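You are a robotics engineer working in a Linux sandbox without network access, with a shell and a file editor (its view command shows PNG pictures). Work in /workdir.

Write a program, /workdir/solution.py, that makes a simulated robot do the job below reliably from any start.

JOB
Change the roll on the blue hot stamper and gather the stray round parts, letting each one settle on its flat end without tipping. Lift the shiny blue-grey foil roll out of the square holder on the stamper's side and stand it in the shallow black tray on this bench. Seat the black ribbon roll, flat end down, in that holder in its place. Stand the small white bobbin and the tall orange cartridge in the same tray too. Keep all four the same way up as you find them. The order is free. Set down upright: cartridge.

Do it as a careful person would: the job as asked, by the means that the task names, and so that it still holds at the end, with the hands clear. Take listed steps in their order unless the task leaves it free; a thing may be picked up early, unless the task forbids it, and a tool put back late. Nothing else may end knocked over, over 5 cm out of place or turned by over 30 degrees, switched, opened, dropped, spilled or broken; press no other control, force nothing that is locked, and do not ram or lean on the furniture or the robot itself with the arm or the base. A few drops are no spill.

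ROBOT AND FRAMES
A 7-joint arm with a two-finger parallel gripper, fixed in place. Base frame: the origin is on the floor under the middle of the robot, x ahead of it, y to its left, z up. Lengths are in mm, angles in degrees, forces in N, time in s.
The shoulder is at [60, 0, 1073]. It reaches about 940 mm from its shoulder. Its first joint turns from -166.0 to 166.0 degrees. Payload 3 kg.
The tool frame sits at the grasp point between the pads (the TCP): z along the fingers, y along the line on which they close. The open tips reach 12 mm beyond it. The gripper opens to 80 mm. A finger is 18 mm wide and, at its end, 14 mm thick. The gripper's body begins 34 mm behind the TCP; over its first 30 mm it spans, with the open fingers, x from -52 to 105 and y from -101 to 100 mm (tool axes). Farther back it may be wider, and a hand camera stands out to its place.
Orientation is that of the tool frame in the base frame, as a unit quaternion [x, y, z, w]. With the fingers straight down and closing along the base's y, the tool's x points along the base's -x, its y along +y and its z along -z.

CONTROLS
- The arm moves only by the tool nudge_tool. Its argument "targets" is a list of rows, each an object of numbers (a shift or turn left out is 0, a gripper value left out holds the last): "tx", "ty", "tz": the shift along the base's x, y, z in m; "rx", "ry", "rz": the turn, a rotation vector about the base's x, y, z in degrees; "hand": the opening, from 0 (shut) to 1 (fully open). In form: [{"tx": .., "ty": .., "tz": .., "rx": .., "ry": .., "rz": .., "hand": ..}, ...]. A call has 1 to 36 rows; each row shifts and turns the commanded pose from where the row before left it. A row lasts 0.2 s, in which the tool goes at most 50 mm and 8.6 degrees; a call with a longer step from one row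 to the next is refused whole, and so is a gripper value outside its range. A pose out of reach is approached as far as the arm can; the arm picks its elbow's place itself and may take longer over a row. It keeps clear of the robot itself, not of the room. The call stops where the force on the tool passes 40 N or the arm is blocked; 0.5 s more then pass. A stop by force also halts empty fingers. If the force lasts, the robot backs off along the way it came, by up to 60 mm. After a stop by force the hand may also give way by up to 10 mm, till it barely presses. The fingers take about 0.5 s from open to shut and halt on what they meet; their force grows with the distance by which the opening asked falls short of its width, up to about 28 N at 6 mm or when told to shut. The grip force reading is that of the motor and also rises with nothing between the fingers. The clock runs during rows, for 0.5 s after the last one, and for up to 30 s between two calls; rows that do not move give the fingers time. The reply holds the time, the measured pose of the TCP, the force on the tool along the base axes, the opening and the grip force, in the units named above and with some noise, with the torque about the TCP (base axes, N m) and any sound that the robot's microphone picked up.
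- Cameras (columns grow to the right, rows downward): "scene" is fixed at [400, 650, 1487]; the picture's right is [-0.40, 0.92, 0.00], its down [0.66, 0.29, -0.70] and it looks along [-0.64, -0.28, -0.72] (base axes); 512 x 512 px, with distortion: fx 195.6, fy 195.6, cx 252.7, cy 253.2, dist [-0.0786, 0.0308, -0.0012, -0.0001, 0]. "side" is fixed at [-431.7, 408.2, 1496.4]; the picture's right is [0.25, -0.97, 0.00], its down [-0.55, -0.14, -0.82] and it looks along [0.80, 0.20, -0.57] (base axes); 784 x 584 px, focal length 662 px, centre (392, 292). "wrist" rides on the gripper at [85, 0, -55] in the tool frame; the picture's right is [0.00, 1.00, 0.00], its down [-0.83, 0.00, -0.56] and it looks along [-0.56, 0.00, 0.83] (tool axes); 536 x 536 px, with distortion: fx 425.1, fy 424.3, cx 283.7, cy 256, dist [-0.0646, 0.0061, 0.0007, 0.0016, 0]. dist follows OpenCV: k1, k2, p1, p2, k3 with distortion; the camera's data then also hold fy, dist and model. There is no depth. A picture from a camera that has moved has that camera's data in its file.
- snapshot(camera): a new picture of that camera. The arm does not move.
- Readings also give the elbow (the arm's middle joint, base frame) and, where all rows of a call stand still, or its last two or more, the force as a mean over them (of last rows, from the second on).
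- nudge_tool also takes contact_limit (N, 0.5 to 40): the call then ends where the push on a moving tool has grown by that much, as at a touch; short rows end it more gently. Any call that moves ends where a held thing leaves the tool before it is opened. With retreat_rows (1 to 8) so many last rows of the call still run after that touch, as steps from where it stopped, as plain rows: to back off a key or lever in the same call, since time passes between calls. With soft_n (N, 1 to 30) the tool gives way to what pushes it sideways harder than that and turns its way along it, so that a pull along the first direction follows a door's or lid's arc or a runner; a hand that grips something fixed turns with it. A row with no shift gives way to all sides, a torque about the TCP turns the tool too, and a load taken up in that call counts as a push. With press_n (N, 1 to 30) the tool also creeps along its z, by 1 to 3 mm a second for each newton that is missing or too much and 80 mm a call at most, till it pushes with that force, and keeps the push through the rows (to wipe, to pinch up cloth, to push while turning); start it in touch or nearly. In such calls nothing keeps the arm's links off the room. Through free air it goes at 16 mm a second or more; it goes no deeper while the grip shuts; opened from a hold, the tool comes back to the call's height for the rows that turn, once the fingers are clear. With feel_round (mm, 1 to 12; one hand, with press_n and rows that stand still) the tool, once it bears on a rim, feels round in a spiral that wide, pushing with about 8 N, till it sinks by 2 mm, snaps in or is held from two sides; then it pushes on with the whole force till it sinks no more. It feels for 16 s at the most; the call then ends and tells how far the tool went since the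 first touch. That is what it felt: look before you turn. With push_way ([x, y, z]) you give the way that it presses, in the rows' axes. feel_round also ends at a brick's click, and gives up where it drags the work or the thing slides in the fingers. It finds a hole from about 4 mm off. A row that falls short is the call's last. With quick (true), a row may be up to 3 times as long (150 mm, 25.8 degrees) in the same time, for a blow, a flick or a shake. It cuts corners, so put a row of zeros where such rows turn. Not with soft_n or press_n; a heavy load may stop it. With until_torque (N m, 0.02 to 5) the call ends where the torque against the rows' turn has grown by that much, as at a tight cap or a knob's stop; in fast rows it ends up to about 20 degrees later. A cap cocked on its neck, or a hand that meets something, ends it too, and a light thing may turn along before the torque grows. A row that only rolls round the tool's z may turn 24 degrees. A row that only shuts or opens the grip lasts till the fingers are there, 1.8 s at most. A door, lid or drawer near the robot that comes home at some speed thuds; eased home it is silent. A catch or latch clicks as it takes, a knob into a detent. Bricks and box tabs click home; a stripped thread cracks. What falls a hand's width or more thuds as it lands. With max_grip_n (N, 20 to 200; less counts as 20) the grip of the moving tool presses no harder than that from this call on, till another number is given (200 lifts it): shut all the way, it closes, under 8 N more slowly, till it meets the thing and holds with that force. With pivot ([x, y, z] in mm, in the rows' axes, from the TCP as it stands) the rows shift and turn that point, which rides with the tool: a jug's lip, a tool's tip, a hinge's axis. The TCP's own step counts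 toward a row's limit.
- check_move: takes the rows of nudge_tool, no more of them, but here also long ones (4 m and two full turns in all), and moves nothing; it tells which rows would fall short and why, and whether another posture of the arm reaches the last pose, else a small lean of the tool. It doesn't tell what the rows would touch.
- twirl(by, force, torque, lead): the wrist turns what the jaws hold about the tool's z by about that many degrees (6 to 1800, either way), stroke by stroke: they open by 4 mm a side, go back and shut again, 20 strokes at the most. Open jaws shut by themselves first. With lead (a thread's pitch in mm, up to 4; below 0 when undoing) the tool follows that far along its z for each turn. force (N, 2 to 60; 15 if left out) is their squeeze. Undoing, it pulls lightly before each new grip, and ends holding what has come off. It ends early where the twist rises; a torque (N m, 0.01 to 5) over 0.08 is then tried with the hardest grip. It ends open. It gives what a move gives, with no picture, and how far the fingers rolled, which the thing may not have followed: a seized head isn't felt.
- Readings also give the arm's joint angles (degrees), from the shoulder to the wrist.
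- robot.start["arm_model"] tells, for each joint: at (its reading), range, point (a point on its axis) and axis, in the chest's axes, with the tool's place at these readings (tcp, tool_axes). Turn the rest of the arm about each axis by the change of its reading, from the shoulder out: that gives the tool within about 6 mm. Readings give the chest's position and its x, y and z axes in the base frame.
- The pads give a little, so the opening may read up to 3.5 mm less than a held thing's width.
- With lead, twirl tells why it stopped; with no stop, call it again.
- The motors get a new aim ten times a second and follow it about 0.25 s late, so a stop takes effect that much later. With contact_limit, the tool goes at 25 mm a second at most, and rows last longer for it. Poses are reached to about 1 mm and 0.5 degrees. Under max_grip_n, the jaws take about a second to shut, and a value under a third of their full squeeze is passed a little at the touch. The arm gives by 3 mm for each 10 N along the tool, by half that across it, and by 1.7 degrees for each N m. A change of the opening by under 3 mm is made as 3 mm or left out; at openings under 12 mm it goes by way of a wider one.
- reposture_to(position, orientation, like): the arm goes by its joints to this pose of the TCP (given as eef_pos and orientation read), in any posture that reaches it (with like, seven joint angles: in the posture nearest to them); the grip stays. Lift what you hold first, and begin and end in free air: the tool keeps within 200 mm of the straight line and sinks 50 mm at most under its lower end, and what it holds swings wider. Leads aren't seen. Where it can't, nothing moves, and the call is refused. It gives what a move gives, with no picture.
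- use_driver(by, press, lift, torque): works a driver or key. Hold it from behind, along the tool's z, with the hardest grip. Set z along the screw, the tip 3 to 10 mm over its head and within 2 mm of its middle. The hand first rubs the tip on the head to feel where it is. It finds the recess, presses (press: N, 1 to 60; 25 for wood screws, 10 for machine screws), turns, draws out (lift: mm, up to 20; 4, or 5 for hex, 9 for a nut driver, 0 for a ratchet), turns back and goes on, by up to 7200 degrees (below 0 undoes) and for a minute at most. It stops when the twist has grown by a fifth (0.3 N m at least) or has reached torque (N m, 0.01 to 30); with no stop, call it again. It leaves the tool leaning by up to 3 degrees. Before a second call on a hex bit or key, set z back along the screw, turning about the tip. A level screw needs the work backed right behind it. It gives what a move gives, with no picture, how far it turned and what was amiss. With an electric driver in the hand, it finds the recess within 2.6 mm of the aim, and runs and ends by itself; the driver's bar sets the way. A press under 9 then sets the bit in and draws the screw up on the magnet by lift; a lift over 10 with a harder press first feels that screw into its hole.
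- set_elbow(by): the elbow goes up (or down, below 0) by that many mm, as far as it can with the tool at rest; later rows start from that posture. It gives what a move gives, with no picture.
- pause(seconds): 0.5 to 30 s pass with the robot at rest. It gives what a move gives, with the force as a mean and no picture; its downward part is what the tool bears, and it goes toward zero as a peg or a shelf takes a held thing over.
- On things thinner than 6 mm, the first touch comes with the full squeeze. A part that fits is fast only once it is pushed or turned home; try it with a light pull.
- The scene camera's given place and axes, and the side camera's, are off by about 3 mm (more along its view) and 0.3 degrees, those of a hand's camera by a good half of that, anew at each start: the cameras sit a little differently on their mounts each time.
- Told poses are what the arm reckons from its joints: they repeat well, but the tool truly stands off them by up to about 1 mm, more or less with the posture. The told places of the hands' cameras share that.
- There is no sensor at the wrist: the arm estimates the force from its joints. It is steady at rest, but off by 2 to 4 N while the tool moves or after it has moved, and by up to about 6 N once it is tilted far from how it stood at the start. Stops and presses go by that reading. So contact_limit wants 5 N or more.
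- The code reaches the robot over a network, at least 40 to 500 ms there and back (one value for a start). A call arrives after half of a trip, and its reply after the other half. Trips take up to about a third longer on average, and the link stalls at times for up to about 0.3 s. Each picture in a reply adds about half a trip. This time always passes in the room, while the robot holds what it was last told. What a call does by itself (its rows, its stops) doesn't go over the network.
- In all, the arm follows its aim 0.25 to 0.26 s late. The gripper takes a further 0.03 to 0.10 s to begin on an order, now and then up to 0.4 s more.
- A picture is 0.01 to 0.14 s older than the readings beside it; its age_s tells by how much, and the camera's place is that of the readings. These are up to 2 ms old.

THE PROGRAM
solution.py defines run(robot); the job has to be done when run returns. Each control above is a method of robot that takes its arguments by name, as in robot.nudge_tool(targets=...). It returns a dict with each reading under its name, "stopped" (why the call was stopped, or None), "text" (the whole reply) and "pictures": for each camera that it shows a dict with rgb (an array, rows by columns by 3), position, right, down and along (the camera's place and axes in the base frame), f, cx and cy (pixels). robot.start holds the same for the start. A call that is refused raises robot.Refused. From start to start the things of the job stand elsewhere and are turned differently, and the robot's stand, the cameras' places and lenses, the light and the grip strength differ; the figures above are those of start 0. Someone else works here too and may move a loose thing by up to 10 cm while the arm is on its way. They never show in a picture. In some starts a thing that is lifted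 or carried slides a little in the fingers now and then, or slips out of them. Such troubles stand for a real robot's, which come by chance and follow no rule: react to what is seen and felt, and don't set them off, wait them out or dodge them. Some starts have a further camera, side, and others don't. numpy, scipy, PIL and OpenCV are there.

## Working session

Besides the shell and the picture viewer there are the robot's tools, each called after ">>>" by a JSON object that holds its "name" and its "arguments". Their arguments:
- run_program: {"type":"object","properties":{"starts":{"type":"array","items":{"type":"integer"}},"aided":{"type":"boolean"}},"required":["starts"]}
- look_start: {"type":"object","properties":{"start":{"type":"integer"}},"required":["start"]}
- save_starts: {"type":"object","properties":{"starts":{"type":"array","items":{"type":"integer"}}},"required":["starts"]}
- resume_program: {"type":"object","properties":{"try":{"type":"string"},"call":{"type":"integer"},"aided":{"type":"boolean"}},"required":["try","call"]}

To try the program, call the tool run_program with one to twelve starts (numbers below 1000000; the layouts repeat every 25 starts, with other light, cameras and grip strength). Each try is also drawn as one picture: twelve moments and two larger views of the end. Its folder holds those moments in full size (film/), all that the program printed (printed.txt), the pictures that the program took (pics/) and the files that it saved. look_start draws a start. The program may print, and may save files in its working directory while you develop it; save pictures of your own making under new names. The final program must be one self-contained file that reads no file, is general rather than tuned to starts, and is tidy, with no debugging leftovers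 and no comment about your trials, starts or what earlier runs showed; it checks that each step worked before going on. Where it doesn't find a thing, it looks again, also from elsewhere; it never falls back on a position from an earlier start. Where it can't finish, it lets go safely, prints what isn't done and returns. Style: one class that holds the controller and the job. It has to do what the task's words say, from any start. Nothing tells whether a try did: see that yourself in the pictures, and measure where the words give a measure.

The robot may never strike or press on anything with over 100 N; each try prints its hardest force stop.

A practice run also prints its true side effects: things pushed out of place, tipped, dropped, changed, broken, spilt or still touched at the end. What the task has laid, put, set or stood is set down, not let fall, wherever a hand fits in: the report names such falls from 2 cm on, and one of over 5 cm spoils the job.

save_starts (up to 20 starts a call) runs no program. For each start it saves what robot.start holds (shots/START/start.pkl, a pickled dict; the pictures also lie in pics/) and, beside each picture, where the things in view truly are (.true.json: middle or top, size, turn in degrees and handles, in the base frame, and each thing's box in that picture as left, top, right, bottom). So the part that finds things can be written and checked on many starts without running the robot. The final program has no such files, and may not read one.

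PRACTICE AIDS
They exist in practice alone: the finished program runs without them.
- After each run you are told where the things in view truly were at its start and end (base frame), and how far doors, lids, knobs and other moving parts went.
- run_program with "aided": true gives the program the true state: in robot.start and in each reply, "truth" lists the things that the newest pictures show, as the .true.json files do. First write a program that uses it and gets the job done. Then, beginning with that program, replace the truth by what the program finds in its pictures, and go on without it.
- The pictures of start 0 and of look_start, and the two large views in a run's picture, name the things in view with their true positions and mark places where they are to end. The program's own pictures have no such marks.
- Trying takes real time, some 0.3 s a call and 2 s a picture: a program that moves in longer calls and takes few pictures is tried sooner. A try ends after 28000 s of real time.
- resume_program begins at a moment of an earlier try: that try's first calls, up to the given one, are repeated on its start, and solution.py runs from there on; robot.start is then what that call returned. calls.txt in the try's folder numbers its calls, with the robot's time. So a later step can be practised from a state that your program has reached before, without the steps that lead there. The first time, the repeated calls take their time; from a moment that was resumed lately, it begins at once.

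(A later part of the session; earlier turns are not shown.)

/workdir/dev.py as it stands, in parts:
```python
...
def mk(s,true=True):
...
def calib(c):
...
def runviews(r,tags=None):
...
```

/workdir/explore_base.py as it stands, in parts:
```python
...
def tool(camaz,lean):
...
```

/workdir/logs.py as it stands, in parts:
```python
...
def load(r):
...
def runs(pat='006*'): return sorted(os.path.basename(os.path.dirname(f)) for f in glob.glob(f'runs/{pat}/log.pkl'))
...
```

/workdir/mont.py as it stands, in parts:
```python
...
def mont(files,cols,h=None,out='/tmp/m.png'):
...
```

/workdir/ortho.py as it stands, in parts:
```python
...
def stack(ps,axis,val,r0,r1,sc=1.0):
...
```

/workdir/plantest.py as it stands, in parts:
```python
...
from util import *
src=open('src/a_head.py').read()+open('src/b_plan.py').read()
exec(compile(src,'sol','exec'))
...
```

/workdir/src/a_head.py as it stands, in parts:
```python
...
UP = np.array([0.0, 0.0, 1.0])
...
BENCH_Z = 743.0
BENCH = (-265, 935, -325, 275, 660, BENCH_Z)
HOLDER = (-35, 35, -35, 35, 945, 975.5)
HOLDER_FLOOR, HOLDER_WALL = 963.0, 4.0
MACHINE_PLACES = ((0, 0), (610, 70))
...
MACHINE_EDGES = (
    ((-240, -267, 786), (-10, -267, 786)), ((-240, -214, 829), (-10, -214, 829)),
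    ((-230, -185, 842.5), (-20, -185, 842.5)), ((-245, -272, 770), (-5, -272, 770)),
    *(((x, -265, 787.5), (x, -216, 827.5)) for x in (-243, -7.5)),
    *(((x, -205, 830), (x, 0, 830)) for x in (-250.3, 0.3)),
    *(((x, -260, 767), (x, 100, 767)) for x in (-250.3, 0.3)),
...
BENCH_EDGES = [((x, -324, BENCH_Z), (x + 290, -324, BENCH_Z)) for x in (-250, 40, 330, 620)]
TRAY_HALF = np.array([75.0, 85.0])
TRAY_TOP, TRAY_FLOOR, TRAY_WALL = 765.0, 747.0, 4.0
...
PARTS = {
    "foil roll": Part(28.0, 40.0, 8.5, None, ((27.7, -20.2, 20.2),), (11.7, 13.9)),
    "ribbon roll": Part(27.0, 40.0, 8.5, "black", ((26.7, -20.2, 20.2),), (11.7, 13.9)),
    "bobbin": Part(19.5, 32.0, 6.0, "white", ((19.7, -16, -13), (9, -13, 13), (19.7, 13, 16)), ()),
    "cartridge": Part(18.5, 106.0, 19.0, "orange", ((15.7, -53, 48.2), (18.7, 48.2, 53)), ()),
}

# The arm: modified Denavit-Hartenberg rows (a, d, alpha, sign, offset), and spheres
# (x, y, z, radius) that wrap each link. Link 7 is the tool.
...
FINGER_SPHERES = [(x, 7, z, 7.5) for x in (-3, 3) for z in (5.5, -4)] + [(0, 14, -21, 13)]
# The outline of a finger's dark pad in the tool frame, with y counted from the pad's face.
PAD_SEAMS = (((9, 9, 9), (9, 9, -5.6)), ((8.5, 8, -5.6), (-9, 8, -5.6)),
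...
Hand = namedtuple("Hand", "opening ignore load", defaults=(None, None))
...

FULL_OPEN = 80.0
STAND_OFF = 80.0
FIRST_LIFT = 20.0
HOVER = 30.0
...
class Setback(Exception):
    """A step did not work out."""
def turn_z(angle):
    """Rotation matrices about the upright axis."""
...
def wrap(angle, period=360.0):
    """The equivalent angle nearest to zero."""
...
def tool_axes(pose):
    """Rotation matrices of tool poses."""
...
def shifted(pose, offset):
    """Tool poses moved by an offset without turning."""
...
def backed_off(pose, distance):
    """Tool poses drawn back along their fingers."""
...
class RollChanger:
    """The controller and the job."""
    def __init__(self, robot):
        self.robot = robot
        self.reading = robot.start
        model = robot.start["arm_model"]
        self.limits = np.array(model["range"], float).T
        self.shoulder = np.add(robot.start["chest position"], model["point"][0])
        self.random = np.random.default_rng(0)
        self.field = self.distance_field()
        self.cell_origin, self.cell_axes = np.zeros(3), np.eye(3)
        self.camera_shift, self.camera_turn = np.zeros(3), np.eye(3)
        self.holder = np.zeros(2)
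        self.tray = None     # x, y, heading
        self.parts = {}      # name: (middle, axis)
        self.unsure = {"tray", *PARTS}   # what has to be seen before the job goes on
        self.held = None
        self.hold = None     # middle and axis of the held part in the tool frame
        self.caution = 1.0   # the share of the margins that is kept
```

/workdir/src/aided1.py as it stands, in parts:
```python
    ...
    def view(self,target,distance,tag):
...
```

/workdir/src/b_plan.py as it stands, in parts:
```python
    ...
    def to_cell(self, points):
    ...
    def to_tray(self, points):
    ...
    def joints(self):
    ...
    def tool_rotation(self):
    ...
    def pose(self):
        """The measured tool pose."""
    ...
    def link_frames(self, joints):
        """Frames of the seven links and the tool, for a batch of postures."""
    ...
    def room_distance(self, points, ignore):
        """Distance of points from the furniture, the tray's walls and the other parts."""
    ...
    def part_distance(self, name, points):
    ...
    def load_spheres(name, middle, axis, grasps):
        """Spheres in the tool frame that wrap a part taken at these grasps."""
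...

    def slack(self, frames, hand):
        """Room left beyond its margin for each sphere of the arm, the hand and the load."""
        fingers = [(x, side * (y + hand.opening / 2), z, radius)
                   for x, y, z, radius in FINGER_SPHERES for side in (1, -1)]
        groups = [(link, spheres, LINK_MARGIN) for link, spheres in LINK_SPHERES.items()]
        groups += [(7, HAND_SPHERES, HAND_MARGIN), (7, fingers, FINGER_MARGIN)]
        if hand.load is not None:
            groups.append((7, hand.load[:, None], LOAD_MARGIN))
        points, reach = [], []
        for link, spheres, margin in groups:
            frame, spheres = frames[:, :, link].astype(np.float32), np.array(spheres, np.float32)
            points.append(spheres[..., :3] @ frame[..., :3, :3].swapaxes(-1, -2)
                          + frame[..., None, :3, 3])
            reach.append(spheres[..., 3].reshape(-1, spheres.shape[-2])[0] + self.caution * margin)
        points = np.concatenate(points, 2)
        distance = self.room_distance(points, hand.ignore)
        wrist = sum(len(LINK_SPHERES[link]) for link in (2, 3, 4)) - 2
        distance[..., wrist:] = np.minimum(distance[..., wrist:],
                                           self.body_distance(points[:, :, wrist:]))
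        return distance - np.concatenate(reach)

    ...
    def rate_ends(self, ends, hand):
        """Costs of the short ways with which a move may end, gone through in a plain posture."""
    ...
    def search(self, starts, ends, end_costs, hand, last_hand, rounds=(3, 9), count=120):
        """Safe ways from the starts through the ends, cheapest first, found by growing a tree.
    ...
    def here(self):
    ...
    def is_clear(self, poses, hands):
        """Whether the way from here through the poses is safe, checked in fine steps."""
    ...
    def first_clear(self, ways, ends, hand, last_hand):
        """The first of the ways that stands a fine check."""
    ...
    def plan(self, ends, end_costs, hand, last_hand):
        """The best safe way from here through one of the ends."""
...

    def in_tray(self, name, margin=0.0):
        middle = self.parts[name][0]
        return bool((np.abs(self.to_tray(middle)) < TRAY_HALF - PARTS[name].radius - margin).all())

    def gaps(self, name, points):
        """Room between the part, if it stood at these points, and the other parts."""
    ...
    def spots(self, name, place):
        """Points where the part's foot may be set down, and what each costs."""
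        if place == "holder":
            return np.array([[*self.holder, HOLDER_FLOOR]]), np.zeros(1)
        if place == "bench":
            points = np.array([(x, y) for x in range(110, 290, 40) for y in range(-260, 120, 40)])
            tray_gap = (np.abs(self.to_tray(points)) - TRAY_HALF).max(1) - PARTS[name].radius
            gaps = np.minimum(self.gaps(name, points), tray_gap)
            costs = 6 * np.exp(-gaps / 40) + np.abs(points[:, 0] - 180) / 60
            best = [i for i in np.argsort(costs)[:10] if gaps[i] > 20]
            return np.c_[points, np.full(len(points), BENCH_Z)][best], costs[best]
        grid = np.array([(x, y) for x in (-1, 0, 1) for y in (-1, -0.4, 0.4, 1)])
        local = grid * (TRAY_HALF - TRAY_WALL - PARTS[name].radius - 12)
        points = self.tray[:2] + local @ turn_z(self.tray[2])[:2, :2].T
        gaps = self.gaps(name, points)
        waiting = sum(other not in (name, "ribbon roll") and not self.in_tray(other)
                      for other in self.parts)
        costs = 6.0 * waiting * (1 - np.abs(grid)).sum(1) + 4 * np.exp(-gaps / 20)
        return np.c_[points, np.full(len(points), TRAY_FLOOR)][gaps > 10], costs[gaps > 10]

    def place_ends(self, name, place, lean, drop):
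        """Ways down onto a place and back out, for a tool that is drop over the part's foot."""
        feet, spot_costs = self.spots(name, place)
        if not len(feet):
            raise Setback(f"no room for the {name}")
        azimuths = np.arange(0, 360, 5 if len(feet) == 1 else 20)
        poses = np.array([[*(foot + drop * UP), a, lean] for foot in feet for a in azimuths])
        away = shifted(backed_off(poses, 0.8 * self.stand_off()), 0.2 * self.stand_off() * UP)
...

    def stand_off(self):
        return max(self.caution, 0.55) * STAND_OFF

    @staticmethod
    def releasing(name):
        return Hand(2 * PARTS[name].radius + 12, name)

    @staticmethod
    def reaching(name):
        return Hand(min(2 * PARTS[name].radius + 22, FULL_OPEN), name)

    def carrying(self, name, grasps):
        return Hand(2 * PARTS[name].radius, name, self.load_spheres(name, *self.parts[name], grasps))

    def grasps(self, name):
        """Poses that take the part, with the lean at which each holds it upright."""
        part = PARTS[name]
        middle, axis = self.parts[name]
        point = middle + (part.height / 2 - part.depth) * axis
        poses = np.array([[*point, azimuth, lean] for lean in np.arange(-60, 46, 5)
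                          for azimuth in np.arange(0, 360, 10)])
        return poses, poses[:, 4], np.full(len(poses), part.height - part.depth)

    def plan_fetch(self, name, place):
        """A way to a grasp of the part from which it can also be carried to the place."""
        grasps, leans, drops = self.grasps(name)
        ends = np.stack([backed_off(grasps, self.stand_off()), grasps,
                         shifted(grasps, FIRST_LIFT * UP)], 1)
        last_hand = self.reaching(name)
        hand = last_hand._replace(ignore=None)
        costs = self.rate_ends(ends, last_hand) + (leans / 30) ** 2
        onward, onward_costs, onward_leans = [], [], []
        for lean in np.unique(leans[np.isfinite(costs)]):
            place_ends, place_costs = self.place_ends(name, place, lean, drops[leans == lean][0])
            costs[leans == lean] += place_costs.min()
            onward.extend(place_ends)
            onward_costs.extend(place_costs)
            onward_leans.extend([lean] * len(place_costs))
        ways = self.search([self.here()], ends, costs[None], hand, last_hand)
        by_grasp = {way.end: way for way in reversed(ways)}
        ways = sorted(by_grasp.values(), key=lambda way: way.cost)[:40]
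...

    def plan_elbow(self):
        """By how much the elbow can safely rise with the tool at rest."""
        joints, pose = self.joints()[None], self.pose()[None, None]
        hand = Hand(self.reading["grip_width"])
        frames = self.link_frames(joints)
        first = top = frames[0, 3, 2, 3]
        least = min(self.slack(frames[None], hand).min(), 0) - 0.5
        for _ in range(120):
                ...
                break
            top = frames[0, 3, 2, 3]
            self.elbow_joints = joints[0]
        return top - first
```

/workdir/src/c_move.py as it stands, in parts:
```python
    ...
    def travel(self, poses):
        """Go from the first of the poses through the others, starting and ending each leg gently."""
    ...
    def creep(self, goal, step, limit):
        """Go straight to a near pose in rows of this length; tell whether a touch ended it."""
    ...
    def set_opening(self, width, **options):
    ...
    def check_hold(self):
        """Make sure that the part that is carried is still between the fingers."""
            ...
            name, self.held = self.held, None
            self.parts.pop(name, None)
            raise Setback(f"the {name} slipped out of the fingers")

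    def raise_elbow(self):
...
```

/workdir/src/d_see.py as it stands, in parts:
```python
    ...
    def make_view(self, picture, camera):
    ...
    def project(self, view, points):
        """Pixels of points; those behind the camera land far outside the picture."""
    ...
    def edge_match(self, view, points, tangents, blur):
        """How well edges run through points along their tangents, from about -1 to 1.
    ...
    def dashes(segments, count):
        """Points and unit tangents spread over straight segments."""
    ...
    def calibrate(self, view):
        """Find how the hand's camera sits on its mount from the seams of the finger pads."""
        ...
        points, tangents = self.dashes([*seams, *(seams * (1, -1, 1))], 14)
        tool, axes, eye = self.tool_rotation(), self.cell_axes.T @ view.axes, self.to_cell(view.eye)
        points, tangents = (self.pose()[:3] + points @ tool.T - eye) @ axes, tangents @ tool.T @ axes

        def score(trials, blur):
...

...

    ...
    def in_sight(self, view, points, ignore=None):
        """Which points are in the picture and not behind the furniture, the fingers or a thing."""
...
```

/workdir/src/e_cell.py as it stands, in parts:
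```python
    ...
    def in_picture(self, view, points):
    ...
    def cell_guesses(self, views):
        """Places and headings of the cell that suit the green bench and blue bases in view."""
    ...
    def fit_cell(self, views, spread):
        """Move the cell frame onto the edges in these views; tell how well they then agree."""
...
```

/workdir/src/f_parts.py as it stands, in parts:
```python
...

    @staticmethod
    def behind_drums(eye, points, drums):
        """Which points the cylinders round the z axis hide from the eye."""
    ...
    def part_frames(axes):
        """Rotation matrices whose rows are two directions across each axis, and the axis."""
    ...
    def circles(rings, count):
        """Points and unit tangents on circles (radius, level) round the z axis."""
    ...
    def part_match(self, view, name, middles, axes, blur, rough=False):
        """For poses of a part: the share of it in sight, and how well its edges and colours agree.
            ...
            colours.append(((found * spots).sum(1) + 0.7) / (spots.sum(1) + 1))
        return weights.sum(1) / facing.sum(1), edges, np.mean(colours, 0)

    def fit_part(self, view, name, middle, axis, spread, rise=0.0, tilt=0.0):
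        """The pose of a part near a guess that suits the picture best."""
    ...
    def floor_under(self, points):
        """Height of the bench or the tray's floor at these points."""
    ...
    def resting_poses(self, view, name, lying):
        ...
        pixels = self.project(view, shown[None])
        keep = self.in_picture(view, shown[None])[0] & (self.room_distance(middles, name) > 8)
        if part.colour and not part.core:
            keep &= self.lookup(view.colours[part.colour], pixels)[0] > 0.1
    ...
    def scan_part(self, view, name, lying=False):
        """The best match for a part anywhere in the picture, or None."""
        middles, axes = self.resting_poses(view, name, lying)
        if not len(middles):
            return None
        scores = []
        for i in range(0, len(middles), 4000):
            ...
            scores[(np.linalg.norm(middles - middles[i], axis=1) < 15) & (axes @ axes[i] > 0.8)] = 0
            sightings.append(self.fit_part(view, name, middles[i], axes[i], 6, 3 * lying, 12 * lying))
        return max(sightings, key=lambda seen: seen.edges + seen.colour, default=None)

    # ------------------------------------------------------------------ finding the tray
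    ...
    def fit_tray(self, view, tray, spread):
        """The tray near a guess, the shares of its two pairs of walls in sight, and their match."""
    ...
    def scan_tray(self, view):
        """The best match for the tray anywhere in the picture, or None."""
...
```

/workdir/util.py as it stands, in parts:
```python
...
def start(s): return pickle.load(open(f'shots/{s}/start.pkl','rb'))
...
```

```bash
cd /workdir; cat > caltest.py <<'E'
from dev import *
for r in runs(sys.argv[1]):
    out=[]; cal=[]
    for c,v,e in runviews(r,('pre','away','overview','front','holder')):
        if e['tag'].split()[0] in ('overview','front','holder'):
            keep=c.camera_shift,c.camera_turn; c.camera_shift,c.camera_turn=np.zeros(3),np.eye(3)
            c.calibrate(c.make_view(e['raw'],'wrist')); cal.append(c.camera_shift.round(1)); c.camera_shift,c.camera_turn=keep; continue
        n=e['tag'].split(' ',1)[1]
        if n not in e['T']: continue
        t=e['T'][n]; f=c.fit_part(v,n,t['c'],UP,6,5); out.append((f.middle-t['c'])@c.cell_axes.T@v.axes)
    out=np.array(out); print(r,'cal',c.camera_shift,*cal,'err cam',out.mean(0),out.std(0))
E
OMP_NUM_THREADS=1 python3 caltest.py '006*'
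```

```text
006_start1 cal [-0.9 -0.3 -4.4] [-1.  -0.1 -4.3] [-1.3  0.3 -4.6] [-1.7  0.2 -3.9] err cam [-0.2 -1.  -0.1] [0.6 0.6 0.6]
006_start2 cal [0.4 0.9 2.4] [0.7 1.1 2.1] [0.4 0.9 2.2] [0.6 0.9 1.5] err cam [0.8 0.6 0.9] [0.6 0.5 0.3]
006_start20 cal [-0.4  2.   0.6] [-1.5  2.1  0.9] [-1.4  2.3  1.1] [-1.5  1.6  1. ] err cam [ 0.4 -0.7 -0.6] [0.2 0.3 0.5]
006_start24 cal [ 1.2  0.4 -2.1] [ 0.8  0.5 -2.2] [-0.3  1.  -2.2] [-0.2 -0.4 -2.6] err cam [ 0.5  1.  -0.8] [0.4 0.4 1.1]
006_start3 cal [-0.2  2.2  0.9] [1.1 1.3 0.7] [0.5 1.  0.7] [0.9 2.2 0.6] err cam [-1.3  1.9  0.1] [0.5 0.3 0.7]
006_start4 cal [-0.2  0.2 -4.2] [-0.5  0.1 -3.6] [ 0.6  0.3 -3.5] [-0.6  0.7 -3.5] err cam [-0.1 -0.3 -1.1] [0.6 0.5 0.5]
006_start6 cal [ 0.4  0.2 -0.7] [ 0.6  0.1 -0.6] [ 1.3  0.  -1.1] [ 0.9 -0.6 -0.8] err cam [-0.5  0.4 -0.2] [0.3 0.3 0.8]
006_start7 cal [ 1.6 -2.2  0.9] [ 1.5 -2.3  0.6] [ 1.6 -1.7  0.4] [ 0.9 -3.2  0.5] err cam [0.3 1.2 0.6] [1.  0.6 0.4]
```

```bash
cd /workdir; python3 - <<'E'
from dev import *
np.set_printoptions(precision=2)
def rel(p,rd):
    R=Rotation.from_quat(rd['orientation']).as_matrix(); A=R.T@np.array([p['right'],p['down'],p['along']]).T
    return np.r_[R.T@(p['position']-np.array(rd['eef_pos'])),Rotation.from_matrix(A@np.array([[0,1,0],[-.829,0,-.559],[-.559,0,.829]])).as_rotvec(degrees=True)]
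X=np.array([rel(start(s)['pictures']['wrist'],start(s)) for s in range(40)]); print(X.mean(0),X.std(0))
for r in runs()[:5]:
    X=np.array([rel(e['raw'],e['rd']) for e in load(r) if e['cam']=='wrist']); s=int(r.split('start')[1]); print(r,rel(start(s)['pictures']['wrist'],start(s)),X.mean(0),X.std(0))
E
```

```text
[ 85.04  -0.11 -54.99  -0.    -0.21  -0.01] [0.57 0.56 0.17 0.07 0.05 0.07]
006_start1 [ 84.4    0.29 -55.3   -0.09  -0.24   0.03] [ 85.19   0.08 -54.94  -0.    -0.21  -0.  ] [0.28 0.65 0.31 0.08 0.06 0.07]
006_start2 [ 85.7    0.29 -55.2    0.03  -0.17   0.  ] [ 84.7    0.37 -54.86  -0.    -0.19   0.  ] [0.43 0.31 0.29 0.05 0.06 0.05]
006_start20 [ 84.6   -0.7  -54.9    0.03  -0.22  -0.1 ] [ 85.25   0.33 -54.97   0.03  -0.19  -0.07] [0.38 0.41 0.34 0.05 0.05 0.04]
006_start24 [ 85.3   -1.03 -54.9   -0.1   -0.24   0.01] [ 85.73  -0.24 -55.11  -0.07  -0.27  -0.02] [0.31 0.37 0.29 0.05 0.06 0.04]
006_start3 [ 85.49   0.97 -54.87   0.11  -0.27   0.11] [ 84.63   0.09 -54.84   0.04  -0.19   0.06] [0.22 0.59 0.34 0.13 0.06 0.03]
```

```bash
cd /workdir; python3 - <<'E'
a=open('src/a_head.py').read()
a=a.replace('''# The outline of a finger''','''CAMERA_PLACE = np.array([85.0, 0.0, -55.0])
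CAMERA_AXES = np.array([(0, 1, 0), (-0.827, 0, -0.562), (-0.562, 0, 0.827)]).T
# The outline of a finger''')
open('src/a_head.py','w').write(a)
d=open('src/d_see.py').read()
d=d.replace('''        tool, axes, eye = self.tool_rotation(), self.cell_axes.T @ view.axes, self.to_cell(view.eye)
        points, tangents = (self.pose()[:3] + points @ tool.T - eye) @ axes, tangents @ tool.T @ axes
''','''        points, tangents = (points - CAMERA_PLACE) @ CAMERA_AXES, tangents @ CAMERA_AXES
        axes, eye = self.cell_axes.T @ view.axes, self.to_cell(view.eye)
''')
open('src/d_see.py','w').write(d)
t=open('caltest.py').read()
t=t.replace("out.append((f.middle-t['c'])@c.cell_axes.T@v.axes)","out.append(np.r_[(f.middle-t['c'])@c.cell_axes.T@v.axes,f.middle-t['c']])").replace("out.std(0))","'max',abs(out[:,3:]).max(0))")
open('caltest.py','w').write(t)
E
OMP_NUM_THREADS=1 python3 caltest.py '006*'
```

```text
006_start1 cal [-0.6  0.4 -4.3] [-0.8  0.5 -4.3] [-0.7  0.5 -4.3] [-0.5  0.4 -4.2] err cam [ 0.1 -0.3 -0.1  0.7  0.4 -0.1] max [1.4 0.9 0.9]
006_start2 cal [0.5 0.3 1.8] [0.6 0.4 1.8] [0.4 0.3 1.8] [0.7 0.4 1.8] err cam [ 0.9  0.1  0.4 -0.6 -0.8 -0.2] max [1.5 1.7 0.7]
006_start20 cal [-0.9  2.3  0.9] [-0.8  2.4  1. ] [-0.8  2.3  1. ] [-0.9  2.3  1. ] err cam [-0.2 -0.4 -0.3 -0.1  0.3  0.4] max [0.5 1.  1.6]
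006_start24 cal [ 0.5  0.2 -2.2] [ 0.4  0.3 -2.2] [ 0.2  0.2 -2.3] [ 0.6  0.1 -2.2] err cam [-0.2  0.8 -0.9  0.4  0.2  1.2] max [1.3 1.5 2.9]
006_start3 cal [0.5 1.7 0.7] [0.4 1.8 0.7] [0.7 1.7 0.7] [0.5 1.7 0.7] err cam [-0.6  1.5 -0.2 -0.4  0.7  1.5] max [0.8 0.9 2. ]
006_start4 cal [ 0.2  0.7 -3.5] [-0.1  0.8 -3.5] [ 0.1  0.7 -3.6] [-0.1  0.7 -3.5] err cam [ 0.3  0.3 -0.5 -0.3  0.5  0.5] max [0.8 1.2 1.4]
006_start6 cal [ 0.4 -0.2 -1.1] [ 0.3 -0.1 -1.1] [ 0.6 -0.2 -1.1] [ 0.4 -0.3 -1.1] err cam [-0.5 -0.  -0.5 -0.2 -0.7  0.3] max [0.9 1.  1.3]
006_start7 cal [ 0.8 -2.7  0.4] [ 1.1 -2.6  0.4] [ 1.4 -2.3  0.1] [ 0.9 -2.7  0.5] err cam [-0.5  0.7  0.1  1.3 -0.3 -0.2] max [1.9 0.9 0.8]
```

```bash
cd /workdir; python3 - <<'E'
b=open('src/b_plan.py').read()
# load spheres from holds
i=b.index('    @staticmethod\n    def load_spheres'); j=b.index('    def slack(')
b=b[:i]+'''    def load_spheres(self, name, hold):
        """Spheres in the tool frame that wrap a part held like this."""
        part, (middle, axis) = PARTS[name], hold
        levels = np.linspace(-1, 1, 2 + int(part.height // 50)) * (part.height / 2 - 7)
        points = self.circles([(part.radius - 7, level) for level in levels], 8)[0]
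        return np.c_[middle + points @ self.part_frames(axis), np.full(len(points), 9.0)]

'''+b[j:]
i=b.index('    def place_ends('); j=b.index('    def plan_elbow(')
b=b[:i]+'''    def stand_off(self):
        return max(self.caution, 0.55) * STAND_OFF

    @staticmethod
    def releasing(name):
        return Hand(2 * PARTS[name].radius + 12, name)

    @staticmethod
    def reaching(name):
        return Hand(min(2 * PARTS[name].radius + 22, FULL_OPEN), name)

    def carrying(self, name, holds):
        return Hand(2 * PARTS[name].radius, name,
                    np.array([self.load_spheres(name, hold) for hold in holds]))

    def hand_now(self):
        return self.carrying(self.held, [self.hold]) if self.held else Hand(self.reading["grip_width"])

    def hold_at(self, name, pose):
        """The part's middle and axis in the tool frame of this pose."""
        middle, axis = self.parts[name]
        return (middle - pose[:3]) @ tool_axes(pose), axis @ tool_axes(pose)

    def setting_down(self, name, hold, feet, azimuths):
        """Poses over, at and away from each foot point that stand a held part upright on it."""
        middle, axis = hold
        lean = np.degrees(np.arctan2(-axis[0], -axis[2]))
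        poses = np.array([[*foot, azimuth, lean] for foot in feet for azimuth in azimuths])
        poses = shifted(poses, tool_axes(poses) @ (PARTS[name].height / 2 * axis - middle))
        away = shifted(backed_off(poses, 0.8 * self.stand_off()), 0.2 * self.stand_off() * UP)
        return np.stack([shifted(poses, HOVER * UP), poses, away], 1)

    def place_ends(self, name, place, hold):
        """Ways down onto a place and back out, their costs, and the foot points they aim at."""
        feet, spot_costs = self.spots(name, place)
        if not len(feet):
            raise Setback(f"no room for the {name}")
        azimuths = np.arange(0, 360, 5 if len(feet) == 1 else 20)
        ends = self.setting_down(name, hold, feet, azimuths)
        costs = self.rate_ends(ends, self.releasing(name)) + np.repeat(spot_costs, len(azimuths))
        return ends, costs, np.repeat(feet, len(azimuths), 0)

    def grasps(self, name):
        """Poses that take the part near its top, and the lean at which each holds it upright."""
        part, (middle, axis) = PARTS[name], self.parts[name]
        tilt, heading = np.degrees([np.arccos(axis[2]), np.arctan2(axis[1], axis[0])])
        turns = [(heading, tilt), (heading + 180, -tilt)] if tilt else [(a, 0) for a in range(0, 360, 10)]
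        point = middle + (part.height / 2 - part.depth) * axis
        options = np.array([[*point, azimuth, lean + turn, lean] for azimuth, turn in turns
                            for lean in range(-60, 61, 5) if abs(lean + turn) <= 65])
        return options[:, :5], options[:, 5]

    def plan_fetch(self, name, place):
        """A way to a grasp of the part from which it can also be carried to the place."""
        grasps, leans = self.grasps(name)
        ends = np.stack([backed_off(grasps, self.stand_off()), grasps,
                         shifted(grasps, FIRST_LIFT * UP)], 1)
        last_hand = self.reaching(name)
        hand = last_hand._replace(ignore=None)
        costs = self.rate_ends(ends, last_hand) + (leans / 30) ** 2
        for pose in self.bad_grasps:
            apart = grasps - pose
            apart[:, 3] = wrap(apart[:, 3])
            costs += 10 * np.exp(-(apart ** 2).sum(1) / 600)
        onward, onward_costs, onward_leans = [], [], []
        for lean in np.unique(leans[np.isfinite(costs)]):
            hold = self.hold_at(name, grasps[leans == lean][0])
            place_ends, place_costs, _ = self.place_ends(name, place, hold)
            costs[leans == lean] += place_costs.min()
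            onward.extend(place_ends)
            onward_costs.extend(place_costs)
            onward_leans.extend([lean] * len(place_costs))
        ways = self.search([self.here()], ends, costs[None], hand, last_hand)
        by_grasp = {way.end: way for way in reversed(ways)}
        ways = sorted(by_grasp.values(), key=lambda way: way.cost)[:40]
        if not ways:
            raise Setback(f"no way to the {name}")
        fitting = leans[[way.end for way in ways], None] == onward_leans
        carries = self.search(ways, np.array(onward), np.where(fitting, onward_costs, np.inf),
                              self.carrying(name, [self.hold_at(name, way.poses[-2]) for way in ways]),
                              self.releasing(name))
        order = dict.fromkeys(carry.start for carry in carries)
        return self.first_clear([ways[i] for i in order], ends, hand, last_hand)

    def plan_carry(self, name, place):
        """A way to set the held part down at the place, and the foot point it aims at."""
        ends, costs, feet = self.place_ends(name, place, self.hold)
        way = self.plan(ends, costs, self.hand_now(), self.releasing(name))
        return way, feet[way.end]

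    def plan_view(self, target, distance):
        """A way to a pose from which the hand's camera sees the target, from a new side if it can."""
        leans = self.pose()[4] + np.arange(-24, 25, 8) if self.held else np.arange(-50, 31, 8)
        poses = np.array([[0, 0, 0, azimuth, lean] for azimuth in range(0, 360, 15) for lean in leans
                          for _ in range(2)], float)
        axes = tool_axes(poses)
        along = axes @ CAMERA_AXES @ ((0, -0.26, 0.965) if self.held else UP)
        eyes = target - distance * along * np.resize((1.0, 0.8), len(poses))[:, None]
        poses[:, :3] = eyes - axes @ CAMERA_PLACE
        sight = target + (eyes - target)[:, None] * np.linspace(0.15, 1, 12)[:, None]
        ends, hand = np.stack([poses, poses], 1), self.hand_now()
        costs = (self.rate_ends(ends, hand) + 30 * (1 + along[:, 2]) + np.resize((0, 4), len(poses))
                 + 8 * np.exp(-self.room_distance(sight, self.held).min(1) / 20))
        for eye in self.vain_eyes:
            costs += 8 * np.exp(-np.linalg.norm(eyes - eye, axis=1) / 80)
        return self.plan(ends, costs, hand, hand).poses[:-1]

    def cautiously(self, planner, *choices):
        """The first plan, with its arguments, that works out with the widest margins."""
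        for self.caution in CAUTIONS:
            for choice in choices:
                try:
                    return planner(*choice), choice
                except Setback as setback:
                    reason = setback
        raise reason

'''+b[j:]
b=b.replace("            self.elbow_joints = joints[0]\n","")
b=b.replace("        hand = Hand(self.reading[\"grip_width\"])\n        frames = self.link_frames(joints)\n        first","        hand = self.hand_now()\n        frames = self.link_frames(joints)\n        first")
b=b.replace('''        return np.c_[points, np.full(len(points), TRAY_FLOOR)][gaps > 10], costs[gaps > 10]''','''        good = (gaps > 10) & (points[:, 1] > BENCH[2] + 20)
        return np.c_[points, np.full(len(points), TRAY_FLOOR)][good], costs[good]''')
b=b.replace('''    def in_tray(self, name, margin=0.0):
        middle = self.parts[name][0]
        return bool((np.abs(self.to_tray(middle)) < TRAY_HALF - PARTS[name].radius - margin).all())
''','''    def fits_in_tray(self, name, point, margin=0.0):
        return (np.abs(self.to_tray(point)) < TRAY_HALF - PARTS[name].radius - margin).all()
''')
b=b.replace('''        waiting = sum(other not in (name, "ribbon roll") and not self.in_tray(other)
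                      for other in self.parts)''','''        waiting = sum(other != name and GOALS[other] == "tray" for other in self.pending())''')
open('src/b_plan.py','w').write(b)
a=open('src/a_head.py').read()
a=a.replace('''# The arm: modified''','''GOALS = {"foil roll": "tray", "ribbon roll": "holder", "bobbin": "tray", "cartridge": "tray"}

# The arm: modified''',1)
a=a.replace('''FULL_OPEN = 80.0
''','''# Points that the hand's camera is aimed at when things are searched for, and from how far.
OVERVIEW = ((180, -90, BENCH_Z), 520)
HOLDER_VIEW = ((0, 0, 1003), 260)
SEARCH_VIEWS = (((470, -265, BENCH_Z), 400), ((180, 110, BENCH_Z), 430), ((-110, -300, BENCH_Z), 380),
                ((70, -130, BENCH_Z), 340), ((290, -130, BENCH_Z), 340), ((740, -170, BENCH_Z), 430))

CAUTIONS = (1.0, 0.6, 0.3)
MOST_STEPS, MOST_SETBACKS = 40, 7
FULL_OPEN = 80.0
''')
a=a.replace('''        self.caution = 1.0 ''','''        self.bad_grasps = []
        self.vain_eyes = []  # where the camera has been in the present search
        self.setbacks = dict.fromkeys(PARTS, 0)
        self.caution = 1.0 ''')
a=a.replace("        self.holder = np.zeros(2)\n","        self.holder = None   # x, y\n")
open('src/a_head.py','w').write(a)
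c=open('src/c_move.py').read()
c=c.replace('''            self.parts.pop(name, None)
''','''            foot = self.pose()[:3] * (1, 1, 0)
            self.parts[name] = (foot + (self.floor_under(foot) + PARTS[name].height / 2) * UP, UP)
            self.unsure.update(PARTS, ["tray"])
''')
open('src/c_move.py','w').write(c)
f=open('src/f_parts.py').read()
f=f.replace("weights.sum(1) / facing.sum(1)","weights.sum(1) / (facing.sum(1) + 1e-6)")
f=f.replace('''        return max(sightings, key=lambda seen: seen.edges + seen.colour, default=None)
''','''        return sightings
''').replace('''        """The best match for a part anywhere in the picture, or None."""''','''        """The best matches for a part anywhere in the picture."""''').replace('''        if not len(middles):
            return None
''','''        if not len(middles):
            return []
''').replace("axes[i], 6, 3 * lying, 12 * lying))","axes[i], 6, 4, 12 * lying))")
f=f.replace('''        keep = self.in_picture(view, shown[None])[0] & (self.room_distance(middles, name) > 8)
''','''        keep = self.in_picture(view, shown[None])[0] & (self.room_distance(middles, name, True) > 8)
''') if 0 else f
open('src/f_parts.py','w').write(f)
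E
cat > src/g_look.py <<'E'

    # ------------------------------------------------------------------ keeping track

    def held_pose(self):
        middle, axis = self.hold
        return self.pose()[:3] + self.tool_rotation() @ middle, self.tool_rotation() @ axis

    def follow_held(self, view):
        """Take note where the held part has slid or turned in the fingers."""
        seen = self.fit_part(view, self.held, *self.held_pose(), 5, 9, 10)
        if seen.edges > 0.45 and seen.colour > 0.5:
            middle = (seen.middle - self.pose()[:3]) @ self.tool_rotation() * (1, 0, 1)
            axis = seen.axis @ self.tool_rotation() * (1, 0, 1)
            axis /= np.linalg.norm(axis)
            turned = axis @ self.hold[1] < np.cos(np.radians(2.5))
            slid = np.linalg.norm(middle - self.hold[0]) > 2.5
            if turned or slid:
                self.hold = (middle, axis if turned else self.hold[1])
        self.parts[self.held] = self.held_pose()

    def follow_tray(self, view):
        """Check the tray's place, and search the picture for it if it is not known."""
        fit = None if self.tray is None else self.fit_tray(view, self.tray, 5)
        if fit and max(fit[1]) > 0.3 and fit[2] < 0.3:
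            self.unsure.add("tray")
        if "tray" in self.unsure and not (fit and min(fit[1]) > 0.5 and fit[2] > 0.5):
            fit = self.scan_tray(view)
        if fit and min(fit[1]) > 0.5 and fit[2] > 0.52:
            self.tray = fit[0]
            self.unsure.discard("tray")

    def note(self, name, seen):
        """Record a sighting; a part that is all but upright on a floor stands on it."""
        middle, axis = seen.middle.copy(), seen.axis
        if axis[2] > 0.997:
            floor = HOLDER_FLOOR if middle[2] > HOLDER[4] else self.floor_under(middle)
            axis, level = UP, floor + PARTS[name].height / 2
            if abs(middle[2] - level) < 6:
                middle[2] = level
        self.parts[name] = (middle, axis)
        self.unsure.discard(name)

    def follow_part(self, view, name, wanted):
        """Check that a part is where it was; tell whether it was seen there."""
        middle, axis = self.parts[name]
        if self.part_match(view, name, middle[None], axis[None], 1)[0][0] < 0.5:
            return False
        seen = self.fit_part(view, name, middle, axis, 7, 4, 0 if axis[2] == 1 else 8)
        sight = self.to_cell(view.eye) - middle
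        steep = sight[2] > 0.7 * np.linalg.norm(sight)
        if seen.edges > 0.65 or (seen.edges > 0.42 and seen.colour > 0.6):
            if wanted or steep:
                self.note(name, seen)
            return True
        if seen.share > 0.6 and (seen.edges < 0.25 or seen.colour < 0.4 or steep):
            self.unsure.add(name)
        return False

    def search_part(self, view, name):
        """Search the picture for a part; one that was seen before may also have fallen over."""
        sightings = self.scan_part(view, name)
        if name in self.parts:
            sightings += self.scan_part(view, name, lying=True)
            sightings.append(self.fit_part(view, name, *self.parts[name], 15, 15, 25))
        others = [other for other in self.parts if other != name and other not in self.unsure]
        sightings = [seen for seen in sightings
                     if seen.share > 0.6 and seen.edges > 0.5 and seen.colour > 0.62
                     and seen.edges + seen.colour > 1.3
                     and all(self.part_distance(other, seen.middle[None])[0] > 8 for other in others)]
        if sightings:
            self.note(name, max(sightings, key=lambda seen: seen.edges + seen.colour))
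        return bool(sightings)

    def take_in(self, view, wanted=None):
        """Bring what is known up to date; tell whether the wanted part was seen."""
        if self.held:
            self.parts[self.held] = self.held_pose()
            self.follow_held(view)
        self.follow_tray(view)
        seen = {name for name in list(self.parts)
                if name != self.held and self.follow_part(view, name, name == wanted)}
        seen |= {name for name in reversed(PARTS)
                 if name in self.unsure - seen and self.search_part(view, name)}
        return wanted in seen

    def look(self, wanted=None):
        return self.take_in(self.snapshot(), wanted)

    def view_from(self, target, distance):
        """Aim the hand's camera at a point and take a picture; None if there is no way to."""
        try:
            poses, _ = self.cautiously(self.plan_view, (np.array(target, float), distance))
            self.travel(poses)
        except Setback:
            return None
        view = self.snapshot()
        self.vain_eyes.append(self.to_cell(view.eye))
        return view

    def survey(self):
        """Look over the bench, and then from elsewhere, till all things have been seen."""
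        self.vain_eyes = []
        if not self.held:
            self.set_opening(FULL_OPEN)
        spots = [OVERVIEW, *self.unsure, *SEARCH_VIEWS, OVERVIEW]
        for count, spot in enumerate(spots):
            if count and not self.unsure:
                return
            if isinstance(spot, str):
                if spot not in self.unsure or spot not in self.parts:
                    continue
                spot = (self.parts[spot][0], 280)
            view = self.view_from(*spot)
            if view:
                self.take_in(view)
E
cat >> src/e_cell.py <<'E'

    def find_cell(self):
        """Find where the cell stands, first roughly from where the hand is, then from close by."""
        pictures, calibrated = self.robot.start["pictures"], False
        for turn in (35, -70, -35, None):
            calibrated = calibrated or self.calibrate(self.make_view(pictures["wrist"], "wrist"))
            views = [self.make_view(pictures[camera], camera) for camera in ("wrist", "scene")]
            guesses = self.cell_guesses(views)
            if guesses:
                _, self.cell_origin, heading = guesses[0]
                self.cell_axes = turn_z(heading)
                if self.fit_cell(views[:1], 25) > 0.25:
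                    break
            if turn is None:
                raise Setback("the bench was not found")
            inward = (self.to_cell(self.shoulder) - self.pose()[:3]) * (1, 1, 0)
            self.creep(shifted(self.pose(), 30 * inward / np.linalg.norm(inward)), 5, 8)
            self.nudge([{"rz": turn / 14}] * 14, contact_limit=8)
            pictures = {camera: self.robot.snapshot(camera=camera)["pictures"][camera]
                        for camera in ("wrist", "scene")}
        views = views[:1]
        for spot in (OVERVIEW, HOLDER_VIEW):
            view = self.view_from(*spot)
            if view:
                views.append(view)
                self.fit_cell(views, 8)
        self.parts["foil roll"] = ((HOLDER_FLOOR + PARTS["foil roll"].height / 2) * UP, UP)
        for view in reversed(views):
            self.take_in(view)
E
cat > src/h_job.py <<'E'

    # ------------------------------------------------------------------ the job

    def in_holder(self, name):
        return name in self.parts and np.linalg.norm(self.parts[name][0] - HOLDER[5] * UP) < 45

    def is_done(self, name):
        if name not in self.parts or self.tray is None or name == self.held:
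            return False
        middle, axis = self.parts[name]
        foot = middle[2] - PARTS[name].height / 2
        if GOALS[name] == "holder":
            return axis[2] == 1 and self.in_holder(name) and abs(foot - HOLDER_FLOOR) < 1
        return axis[2] == 1 and self.fits_in_tray(name, middle) and abs(foot - TRAY_FLOOR) < 1

    def pending(self):
        return [name for name in PARTS if not self.is_done(name)]

    def next_part(self):
        """The part to move next: the first that can be, of those with the fewest setbacks."""
        ready = [name for name in self.pending()
                 if name not in self.unsure and self.setbacks[name] < MOST_SETBACKS
                 and not (self.in_holder("foil roll") if GOALS[name] == "holder" else "tray" in self.unsure)]
        return min(ready, key=lambda name: self.setbacks[name] // 2, default=None)

    def close_in(self, name, poses):
        """Go on to a planned grasp in stages, following the part; return the poses as corrected."""
        for stage, share in enumerate((0.55, 0.85, 1.0, 1.0)):
            before, axis = self.parts[name]
            seen = self.look(name)
            if name in self.unsure or not (seen or stage):
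                self.unsure.add(name)
                raise Setback(f"the {name} is not where it was")
            shift = self.parts[name][0] - before
            if np.linalg.norm(shift) > 12 or axis @ self.parts[name][1] < 0.99:
                raise Setback(f"the {name} has moved")
            if stage and np.linalg.norm(shift) < 3:
                self.parts[name], shift = (before, axis), np.zeros(3)
            if self.holder is None and self.in_holder(name):
                self.holder = self.parts[name][0][:2]
            poses = shifted(poses, shift)
            goal = poses[0] + share * (poses[1] - poses[0])
            if stage == 3 and not shift.any():
                break
            if not self.still_clear([goal, poses[1]], self.reaching(name)):
                raise Setback(f"the way to the {name} is too tight")
            if self.creep(goal, 5, 9):
                self.bad_grasps.append(poses[1])
                raise Setback(f"the hand met something on its way to the {name}")
        return poses

    def still_clear(self, poses, hand):
        """Whether a planned way, corrected a little, keeps at least a part of its margins."""
        planned, self.caution = self.caution, self.caution - 0.5
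        poses = np.array(poses)
        poses[:, 3] = self.pose()[3] + wrap(poses[:, 3] - self.pose()[3])
        clear = self.is_clear(poses, [hand] * len(poses))
        self.caution = planned
        return clear

    def fetch(self, name):
        """Take the part and lift it clear."""
        self.raise_elbow()
        way, _ = self.cautiously(self.plan_fetch, (name, GOALS[name]), (name, "bench"))
        self.set_opening(self.reaching(name).opening)
        self.travel(way.poses[:-2])
        try:
            _, grasp, lifted = self.close_in(name, way.poses[-3:])
            self.set_opening(0, max_grip_n=GRIP_FORCE)
            if not -8 < self.reading["grip_width"] - 2 * PARTS[name].radius < 3:
                self.set_opening(self.reaching(name).opening)
                self.bad_grasps.append(grasp)
                self.unsure.add(name)
                raise Setback(f"the fingers missed the {name}")
        except Setback:
            self.creep(way.poses[-3], 5, 12)
            raise
        middle, axis = self.hold_at(name, self.pose())
        self.held, self.hold = name, (middle * (1, 0, 1), axis * (1, 0, 1))
        self.creep(lifted, 4, 20)
        self.check_hold()
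        self.look()

    def spot_is_good(self, name, place, foot):
        if place == "holder":
            return True
        in_tray = "tray" not in self.unsure and self.fits_in_tray(name, foot, TRAY_WALL + 3)
        return self.gaps(name, foot[None, :2])[0] > 3 and (in_tray or place == "bench")

    def let_down(self, name, place, foot):
        """Lower the held part till it bears on the floor of its place; return the way back out."""
        if place == "holder" and self.holder_misses:
            foot = foot + turn_z(135.0 * self.holder_misses) @ (3, 0, 0)
        for last in (False, True):
            self.look()
            hover, down, away = self.setting_down(name, self.hold, [foot], [self.pose()[3]])[0]
            if not self.spot_is_good(name, place, foot):
                raise Setback(f"the place for the {name} has changed")
            if not self.still_clear([down, away], self.releasing(name)):
                raise Setback(f"the way down for the {name} is too tight")
            if last:
                break
            self.creep(shifted(down, 18 * UP), 3, 8)
            self.check_hold()
        touched = self.creep(shifted(down, -9 * UP), 1.0, 6)
        self.check_hold()
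        self.look()
        middle, axis = self.parts[name]
        height = middle[2] - PARTS[name].height / 2 - foot[2]
        if not (touched and height < 6 and axis[2] > 0.995 and self.spot_is_good(name, place, foot)):
            self.holder_misses += place == "holder"
            self.creep(hover, 4, 20)
            raise Setback(f"the {name} did not come to rest on its place")
        return away

    def deliver(self, name, places):
        """Carry the held part to the first of the places that can be reached, and stand it there."""
        (way, foot), (_, place) = self.cautiously(self.plan_carry, *((name, place) for place in places))
        self.travel(way.poses[:-2])
        away = self.let_down(name, place, foot)
        self.let_go(away)
        self.look(name)

    def let_go(self, away):
        """Open the fingers and draw them back."""
        name, self.held = self.held, None
        self.set_opening(self.releasing(name).opening)
        self.unsure.add(name)
        self.creep(away, 5, 12)

    def let_go_anyhow(self):
        """Stand the held part on the bench, or failing that on whatever is under it."""
        try:
            self.deliver(self.held, ("bench", "tray"))
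        except Setback:
            for _ in range(6):
                if not self.held or self.creep(shifted(self.pose(), -60 * UP), 2, 6):
                    break
            if self.held:
                self.parts[self.held] = self.held_pose()
                self.let_go(backed_off(self.pose(), 50))

    def step(self):
        """Do the next piece of the job; tell whether there was one."""
        name = self.held or self.next_part()
        if name is None:
            return False
        try:
            if not self.held:
                self.fetch(name)
            self.deliver(name, (GOALS[name], "bench"))
            self.setbacks[name] += not self.is_done(name)
        except Setback as setback:
            print(f"Setback: {setback}.")
            self.setbacks[name] += 1
            if self.held and self.setbacks[name] >= MOST_SETBACKS - 2:
                self.let_go_anyhow()
        if not self.held or "tray" in self.unsure:
            self.survey()
        return True

    def run(self):
        try:
            self.find_cell()
            if self.unsure:
                self.survey()
            checked = False
            for _ in range(MOST_STEPS):
                if self.step():
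                    checked = False
                elif checked:
                    break
                else:
                    self.unsure.update(PARTS, ["tray"])
                    self.survey()
                    checked = True
            if self.held:
                self.let_go_anyhow()
        except Setback as setback:
            print(f"Stopped: {setback}.")
        for name in PARTS:
            if not self.is_done(name):
                print(f"Not done: the {name} does not stand in the {GOALS[name]}.")
            elif name in self.unsure:
                print(f"Not confirmed: the {name} was set in the {GOALS[name]} but not seen there again.")
        if not self.pending():
            print("Done: the ribbon roll is in the holder and the other three stand in the tray.")
E
cat > src/tail.py <<'E'


def run(robot):
    RollChanger(robot).run()
E
sed -i 's/^FULL_OPEN = 80.0/GRIP_FORCE = 40.0\nFULL_OPEN = 80.0/; s/^        self.bad_grasps = \[\]/        self.bad_grasps = []\n        self.holder_misses = 0/' src/a_head.py
cat > src/devtail.py <<'E'


class Dev(RollChanger):
    NM={'foil roll':'foil roll','ribbon roll':'ribbon roll','bobbin':'bobbin','glue cartridge':'cartridge','tray':'tray'}
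    def say(self,tag):
        r=self.reading
        print(f"{r['time_s']:.1f} {tag} {self.pose().round(1)} F{r['force']} w{r['grip_width']} {(r.get('stopped') or '')[:70]}")
    def snapshot(self,camera='wrist'):
        import inspect
        tag=[f.function for f in inspect.stack() if f.function in('close_in','fetch','let_down','deliver','survey','find_cell')][0]
        r=self.robot.snapshot(camera=camera); self.truth=r.get('truth') or []
        self.log.append((f'{tag} {len(self.log)}',camera,r['pictures'][camera],r.get('truth'),{k:v for k,v in self.reading.items() if k not in('truth','pictures','text')},self.held))
        self.states.append(dict(parts=dict(self.parts),tray=self.tray,unsure=set(self.unsure),hold=self.hold,held=self.held,cell_origin=self.cell_origin,cell_axes=self.cell_axes,camera_shift=self.camera_shift,camera_turn=self.camera_turn,holder=self.holder))
        self.say(f'pic{len(self.log)-1} {tag}')
        return self.make_view(r['pictures'][camera],camera)
    def take_in(self,view,wanted=None):
        hold=self.hold; out=super().take_in(view,wanted); s=''
        for t in self.truth:
            n=self.NM.get(t['name'])
            if n:
                c=self.to_cell(t['centre']); last=self.last.get(n); self.last[n]=c
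                if last is not None and n!=self.held and np.linalg.norm(c-last)>6 and n!=self.lastheld: print('   TRUTH MOVED',n,last.round(),c.round(),t.get('tilt'))
                if n=='tray': e=None if self.tray is None else np.linalg.norm(self.tray[:2]-c[:2])
                else: e=np.linalg.norm(self.parts[n][0]-c) if n in self.parts else None
                s+=f" {n[:3]}={'?' if e is None else '%.1f'%e}"+(f"/t{t['tilt']}" if t.get('tilt',0)>1 else '')
        if not self.held or self.lastheld!=self.held: self.lastheld=self.held
        print('   ',out,'unsure',sorted(self.unsure),s, ('HOLD CHANGED %s %s'%((self.hold[0]-hold[0]).round(1),np.degrees(np.cross(hold[1],self.hold[1])[1]).round(1))) if self.held and hold is not self.hold else '')
        return out
    def cautiously(self,planner,*ch):
        out=super().cautiously(planner,*ch)
        if planner.__name__!='plan_view' or self.caution<1: print('plan',planner.__name__,out[1],self.caution)
        return out
    def nudge(self,rows,**o):
        out=super().nudge(rows,**o)
        if out: self.say('stop')
        return out
def run(robot):
    import sys,pickle; out=sys.stdout; sys.stdout=open('dbg.txt','w',buffering=1); np.set_printoptions(suppress=True)
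    c=Dev(robot); c.log=[]; c.states=[]; c.last={}; c.lastheld=None; c.truth=[]
    try: c.run()
    finally:
        h=[t for t in robot.start.get('truth',[]) if t['name']=='hot stamper foil holder']
        o,R=(np.array([*h[0]['top'][:2],0.]),turn_z(h[0]['yaw'])) if h else (c.cell_origin,c.cell_axes)
        print('cell err',c.to_cell(o),c.to_cell(o+R@[400,-200,0])-[400,-200,0],'holder',c.holder)
        pickle.dump((o,R,c.log),open('log.pkl','wb')); pickle.dump(c.states,open('states.pkl','wb'))
E
mv src/aided1.py src/old_aided1.txt
cat > build.sh <<'E'
#!/bin/bash
cd /workdir; cat src/[a-z]_*.py src/${1}tail.py > solution.py && python3 -c "import solution" && python3 -m pyflakes solution.py 2>/dev/null; wc -l solution.py
E
chmod +x build.sh; ./build.sh dev; OMP_NUM_THREADS=1 python3 celltest.py "range(25)" | awk '{printf "%s:%s ", $1, $0~/True/?"":"NOCAL"; for(i=1;i<=NF;i++) if($i~/^-?0\.[0-9][0-9]$/) printf "%s ",$i} END{print ""}'
```

```text
1526 solution.py
0: 0.39 1: 0.18 2: 0.17 3: 0.34 4: 0.08 5: 0.33 6: 0.32 7: 0.05 8: 0.13 9: 0.03 10: 0.31 11: 0.18 12: 0.24 13: 0.01 14: 0.30 15: 0.09 16: 0.25 17: 0.21 18: 0.19 19: 0.37 20: 0.14 21: 0.18 22: 0.06 23: 0.07 24: 0.27 
```

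```bash
cd /workdir; wc -l src/*.py | tr '\n' ' '; cat > cellov.py <<'E'
from dev import *
ims=[]
for s in eval(sys.argv[1]):
    c=mk(s,False); calib(c); V=[c.make_view(c.robot.start['pictures'][k],k) for k in ('wrist','scene')]
    _,o,h=c.cell_guesses(V)[0]; c.cell_origin,c.cell_axes=o,turn_z(h); q=c.fit_cell(V[:1],25); v=V[0]
    P,T=c.dashes([np.add(e,(x,y,0)) for x,y in MACHINE_PLACES for e in MACHINE_EDGES]+BENCH_EDGES,8); ok=c.in_sight(v,P)
    m=c.edge_match(v,P[None],T,1)[0]; im=np.ascontiguousarray(c.robot.start['pictures']['wrist']['rgb'][...,::-1])
    for p,a in zip(c.project(v,P[None])[0][ok],m[ok]): cv2.circle(im,tuple(int(x+.5) for x in p),2,(0,255,255) if a>.35 else (0,0,255),-1)
    ims.append(im); print(s,q)
mont(ims,len(ims),480)
E
python3 cellov.py "[7,9,13,22]"
```

```text
  202 src/a_head.py   469 src/b_plan.py    65 src/c_move.py   152 src/d_see.py    45 src/devtail.py    89 src/e_cell.py   202 src/f_parts.py   115 src/g_look.py   187 src/h_job.py     4 src/tail.py  1530 total 7 0.051370617
9 0.028549487
13 0.011193487
22 0.05695377
```

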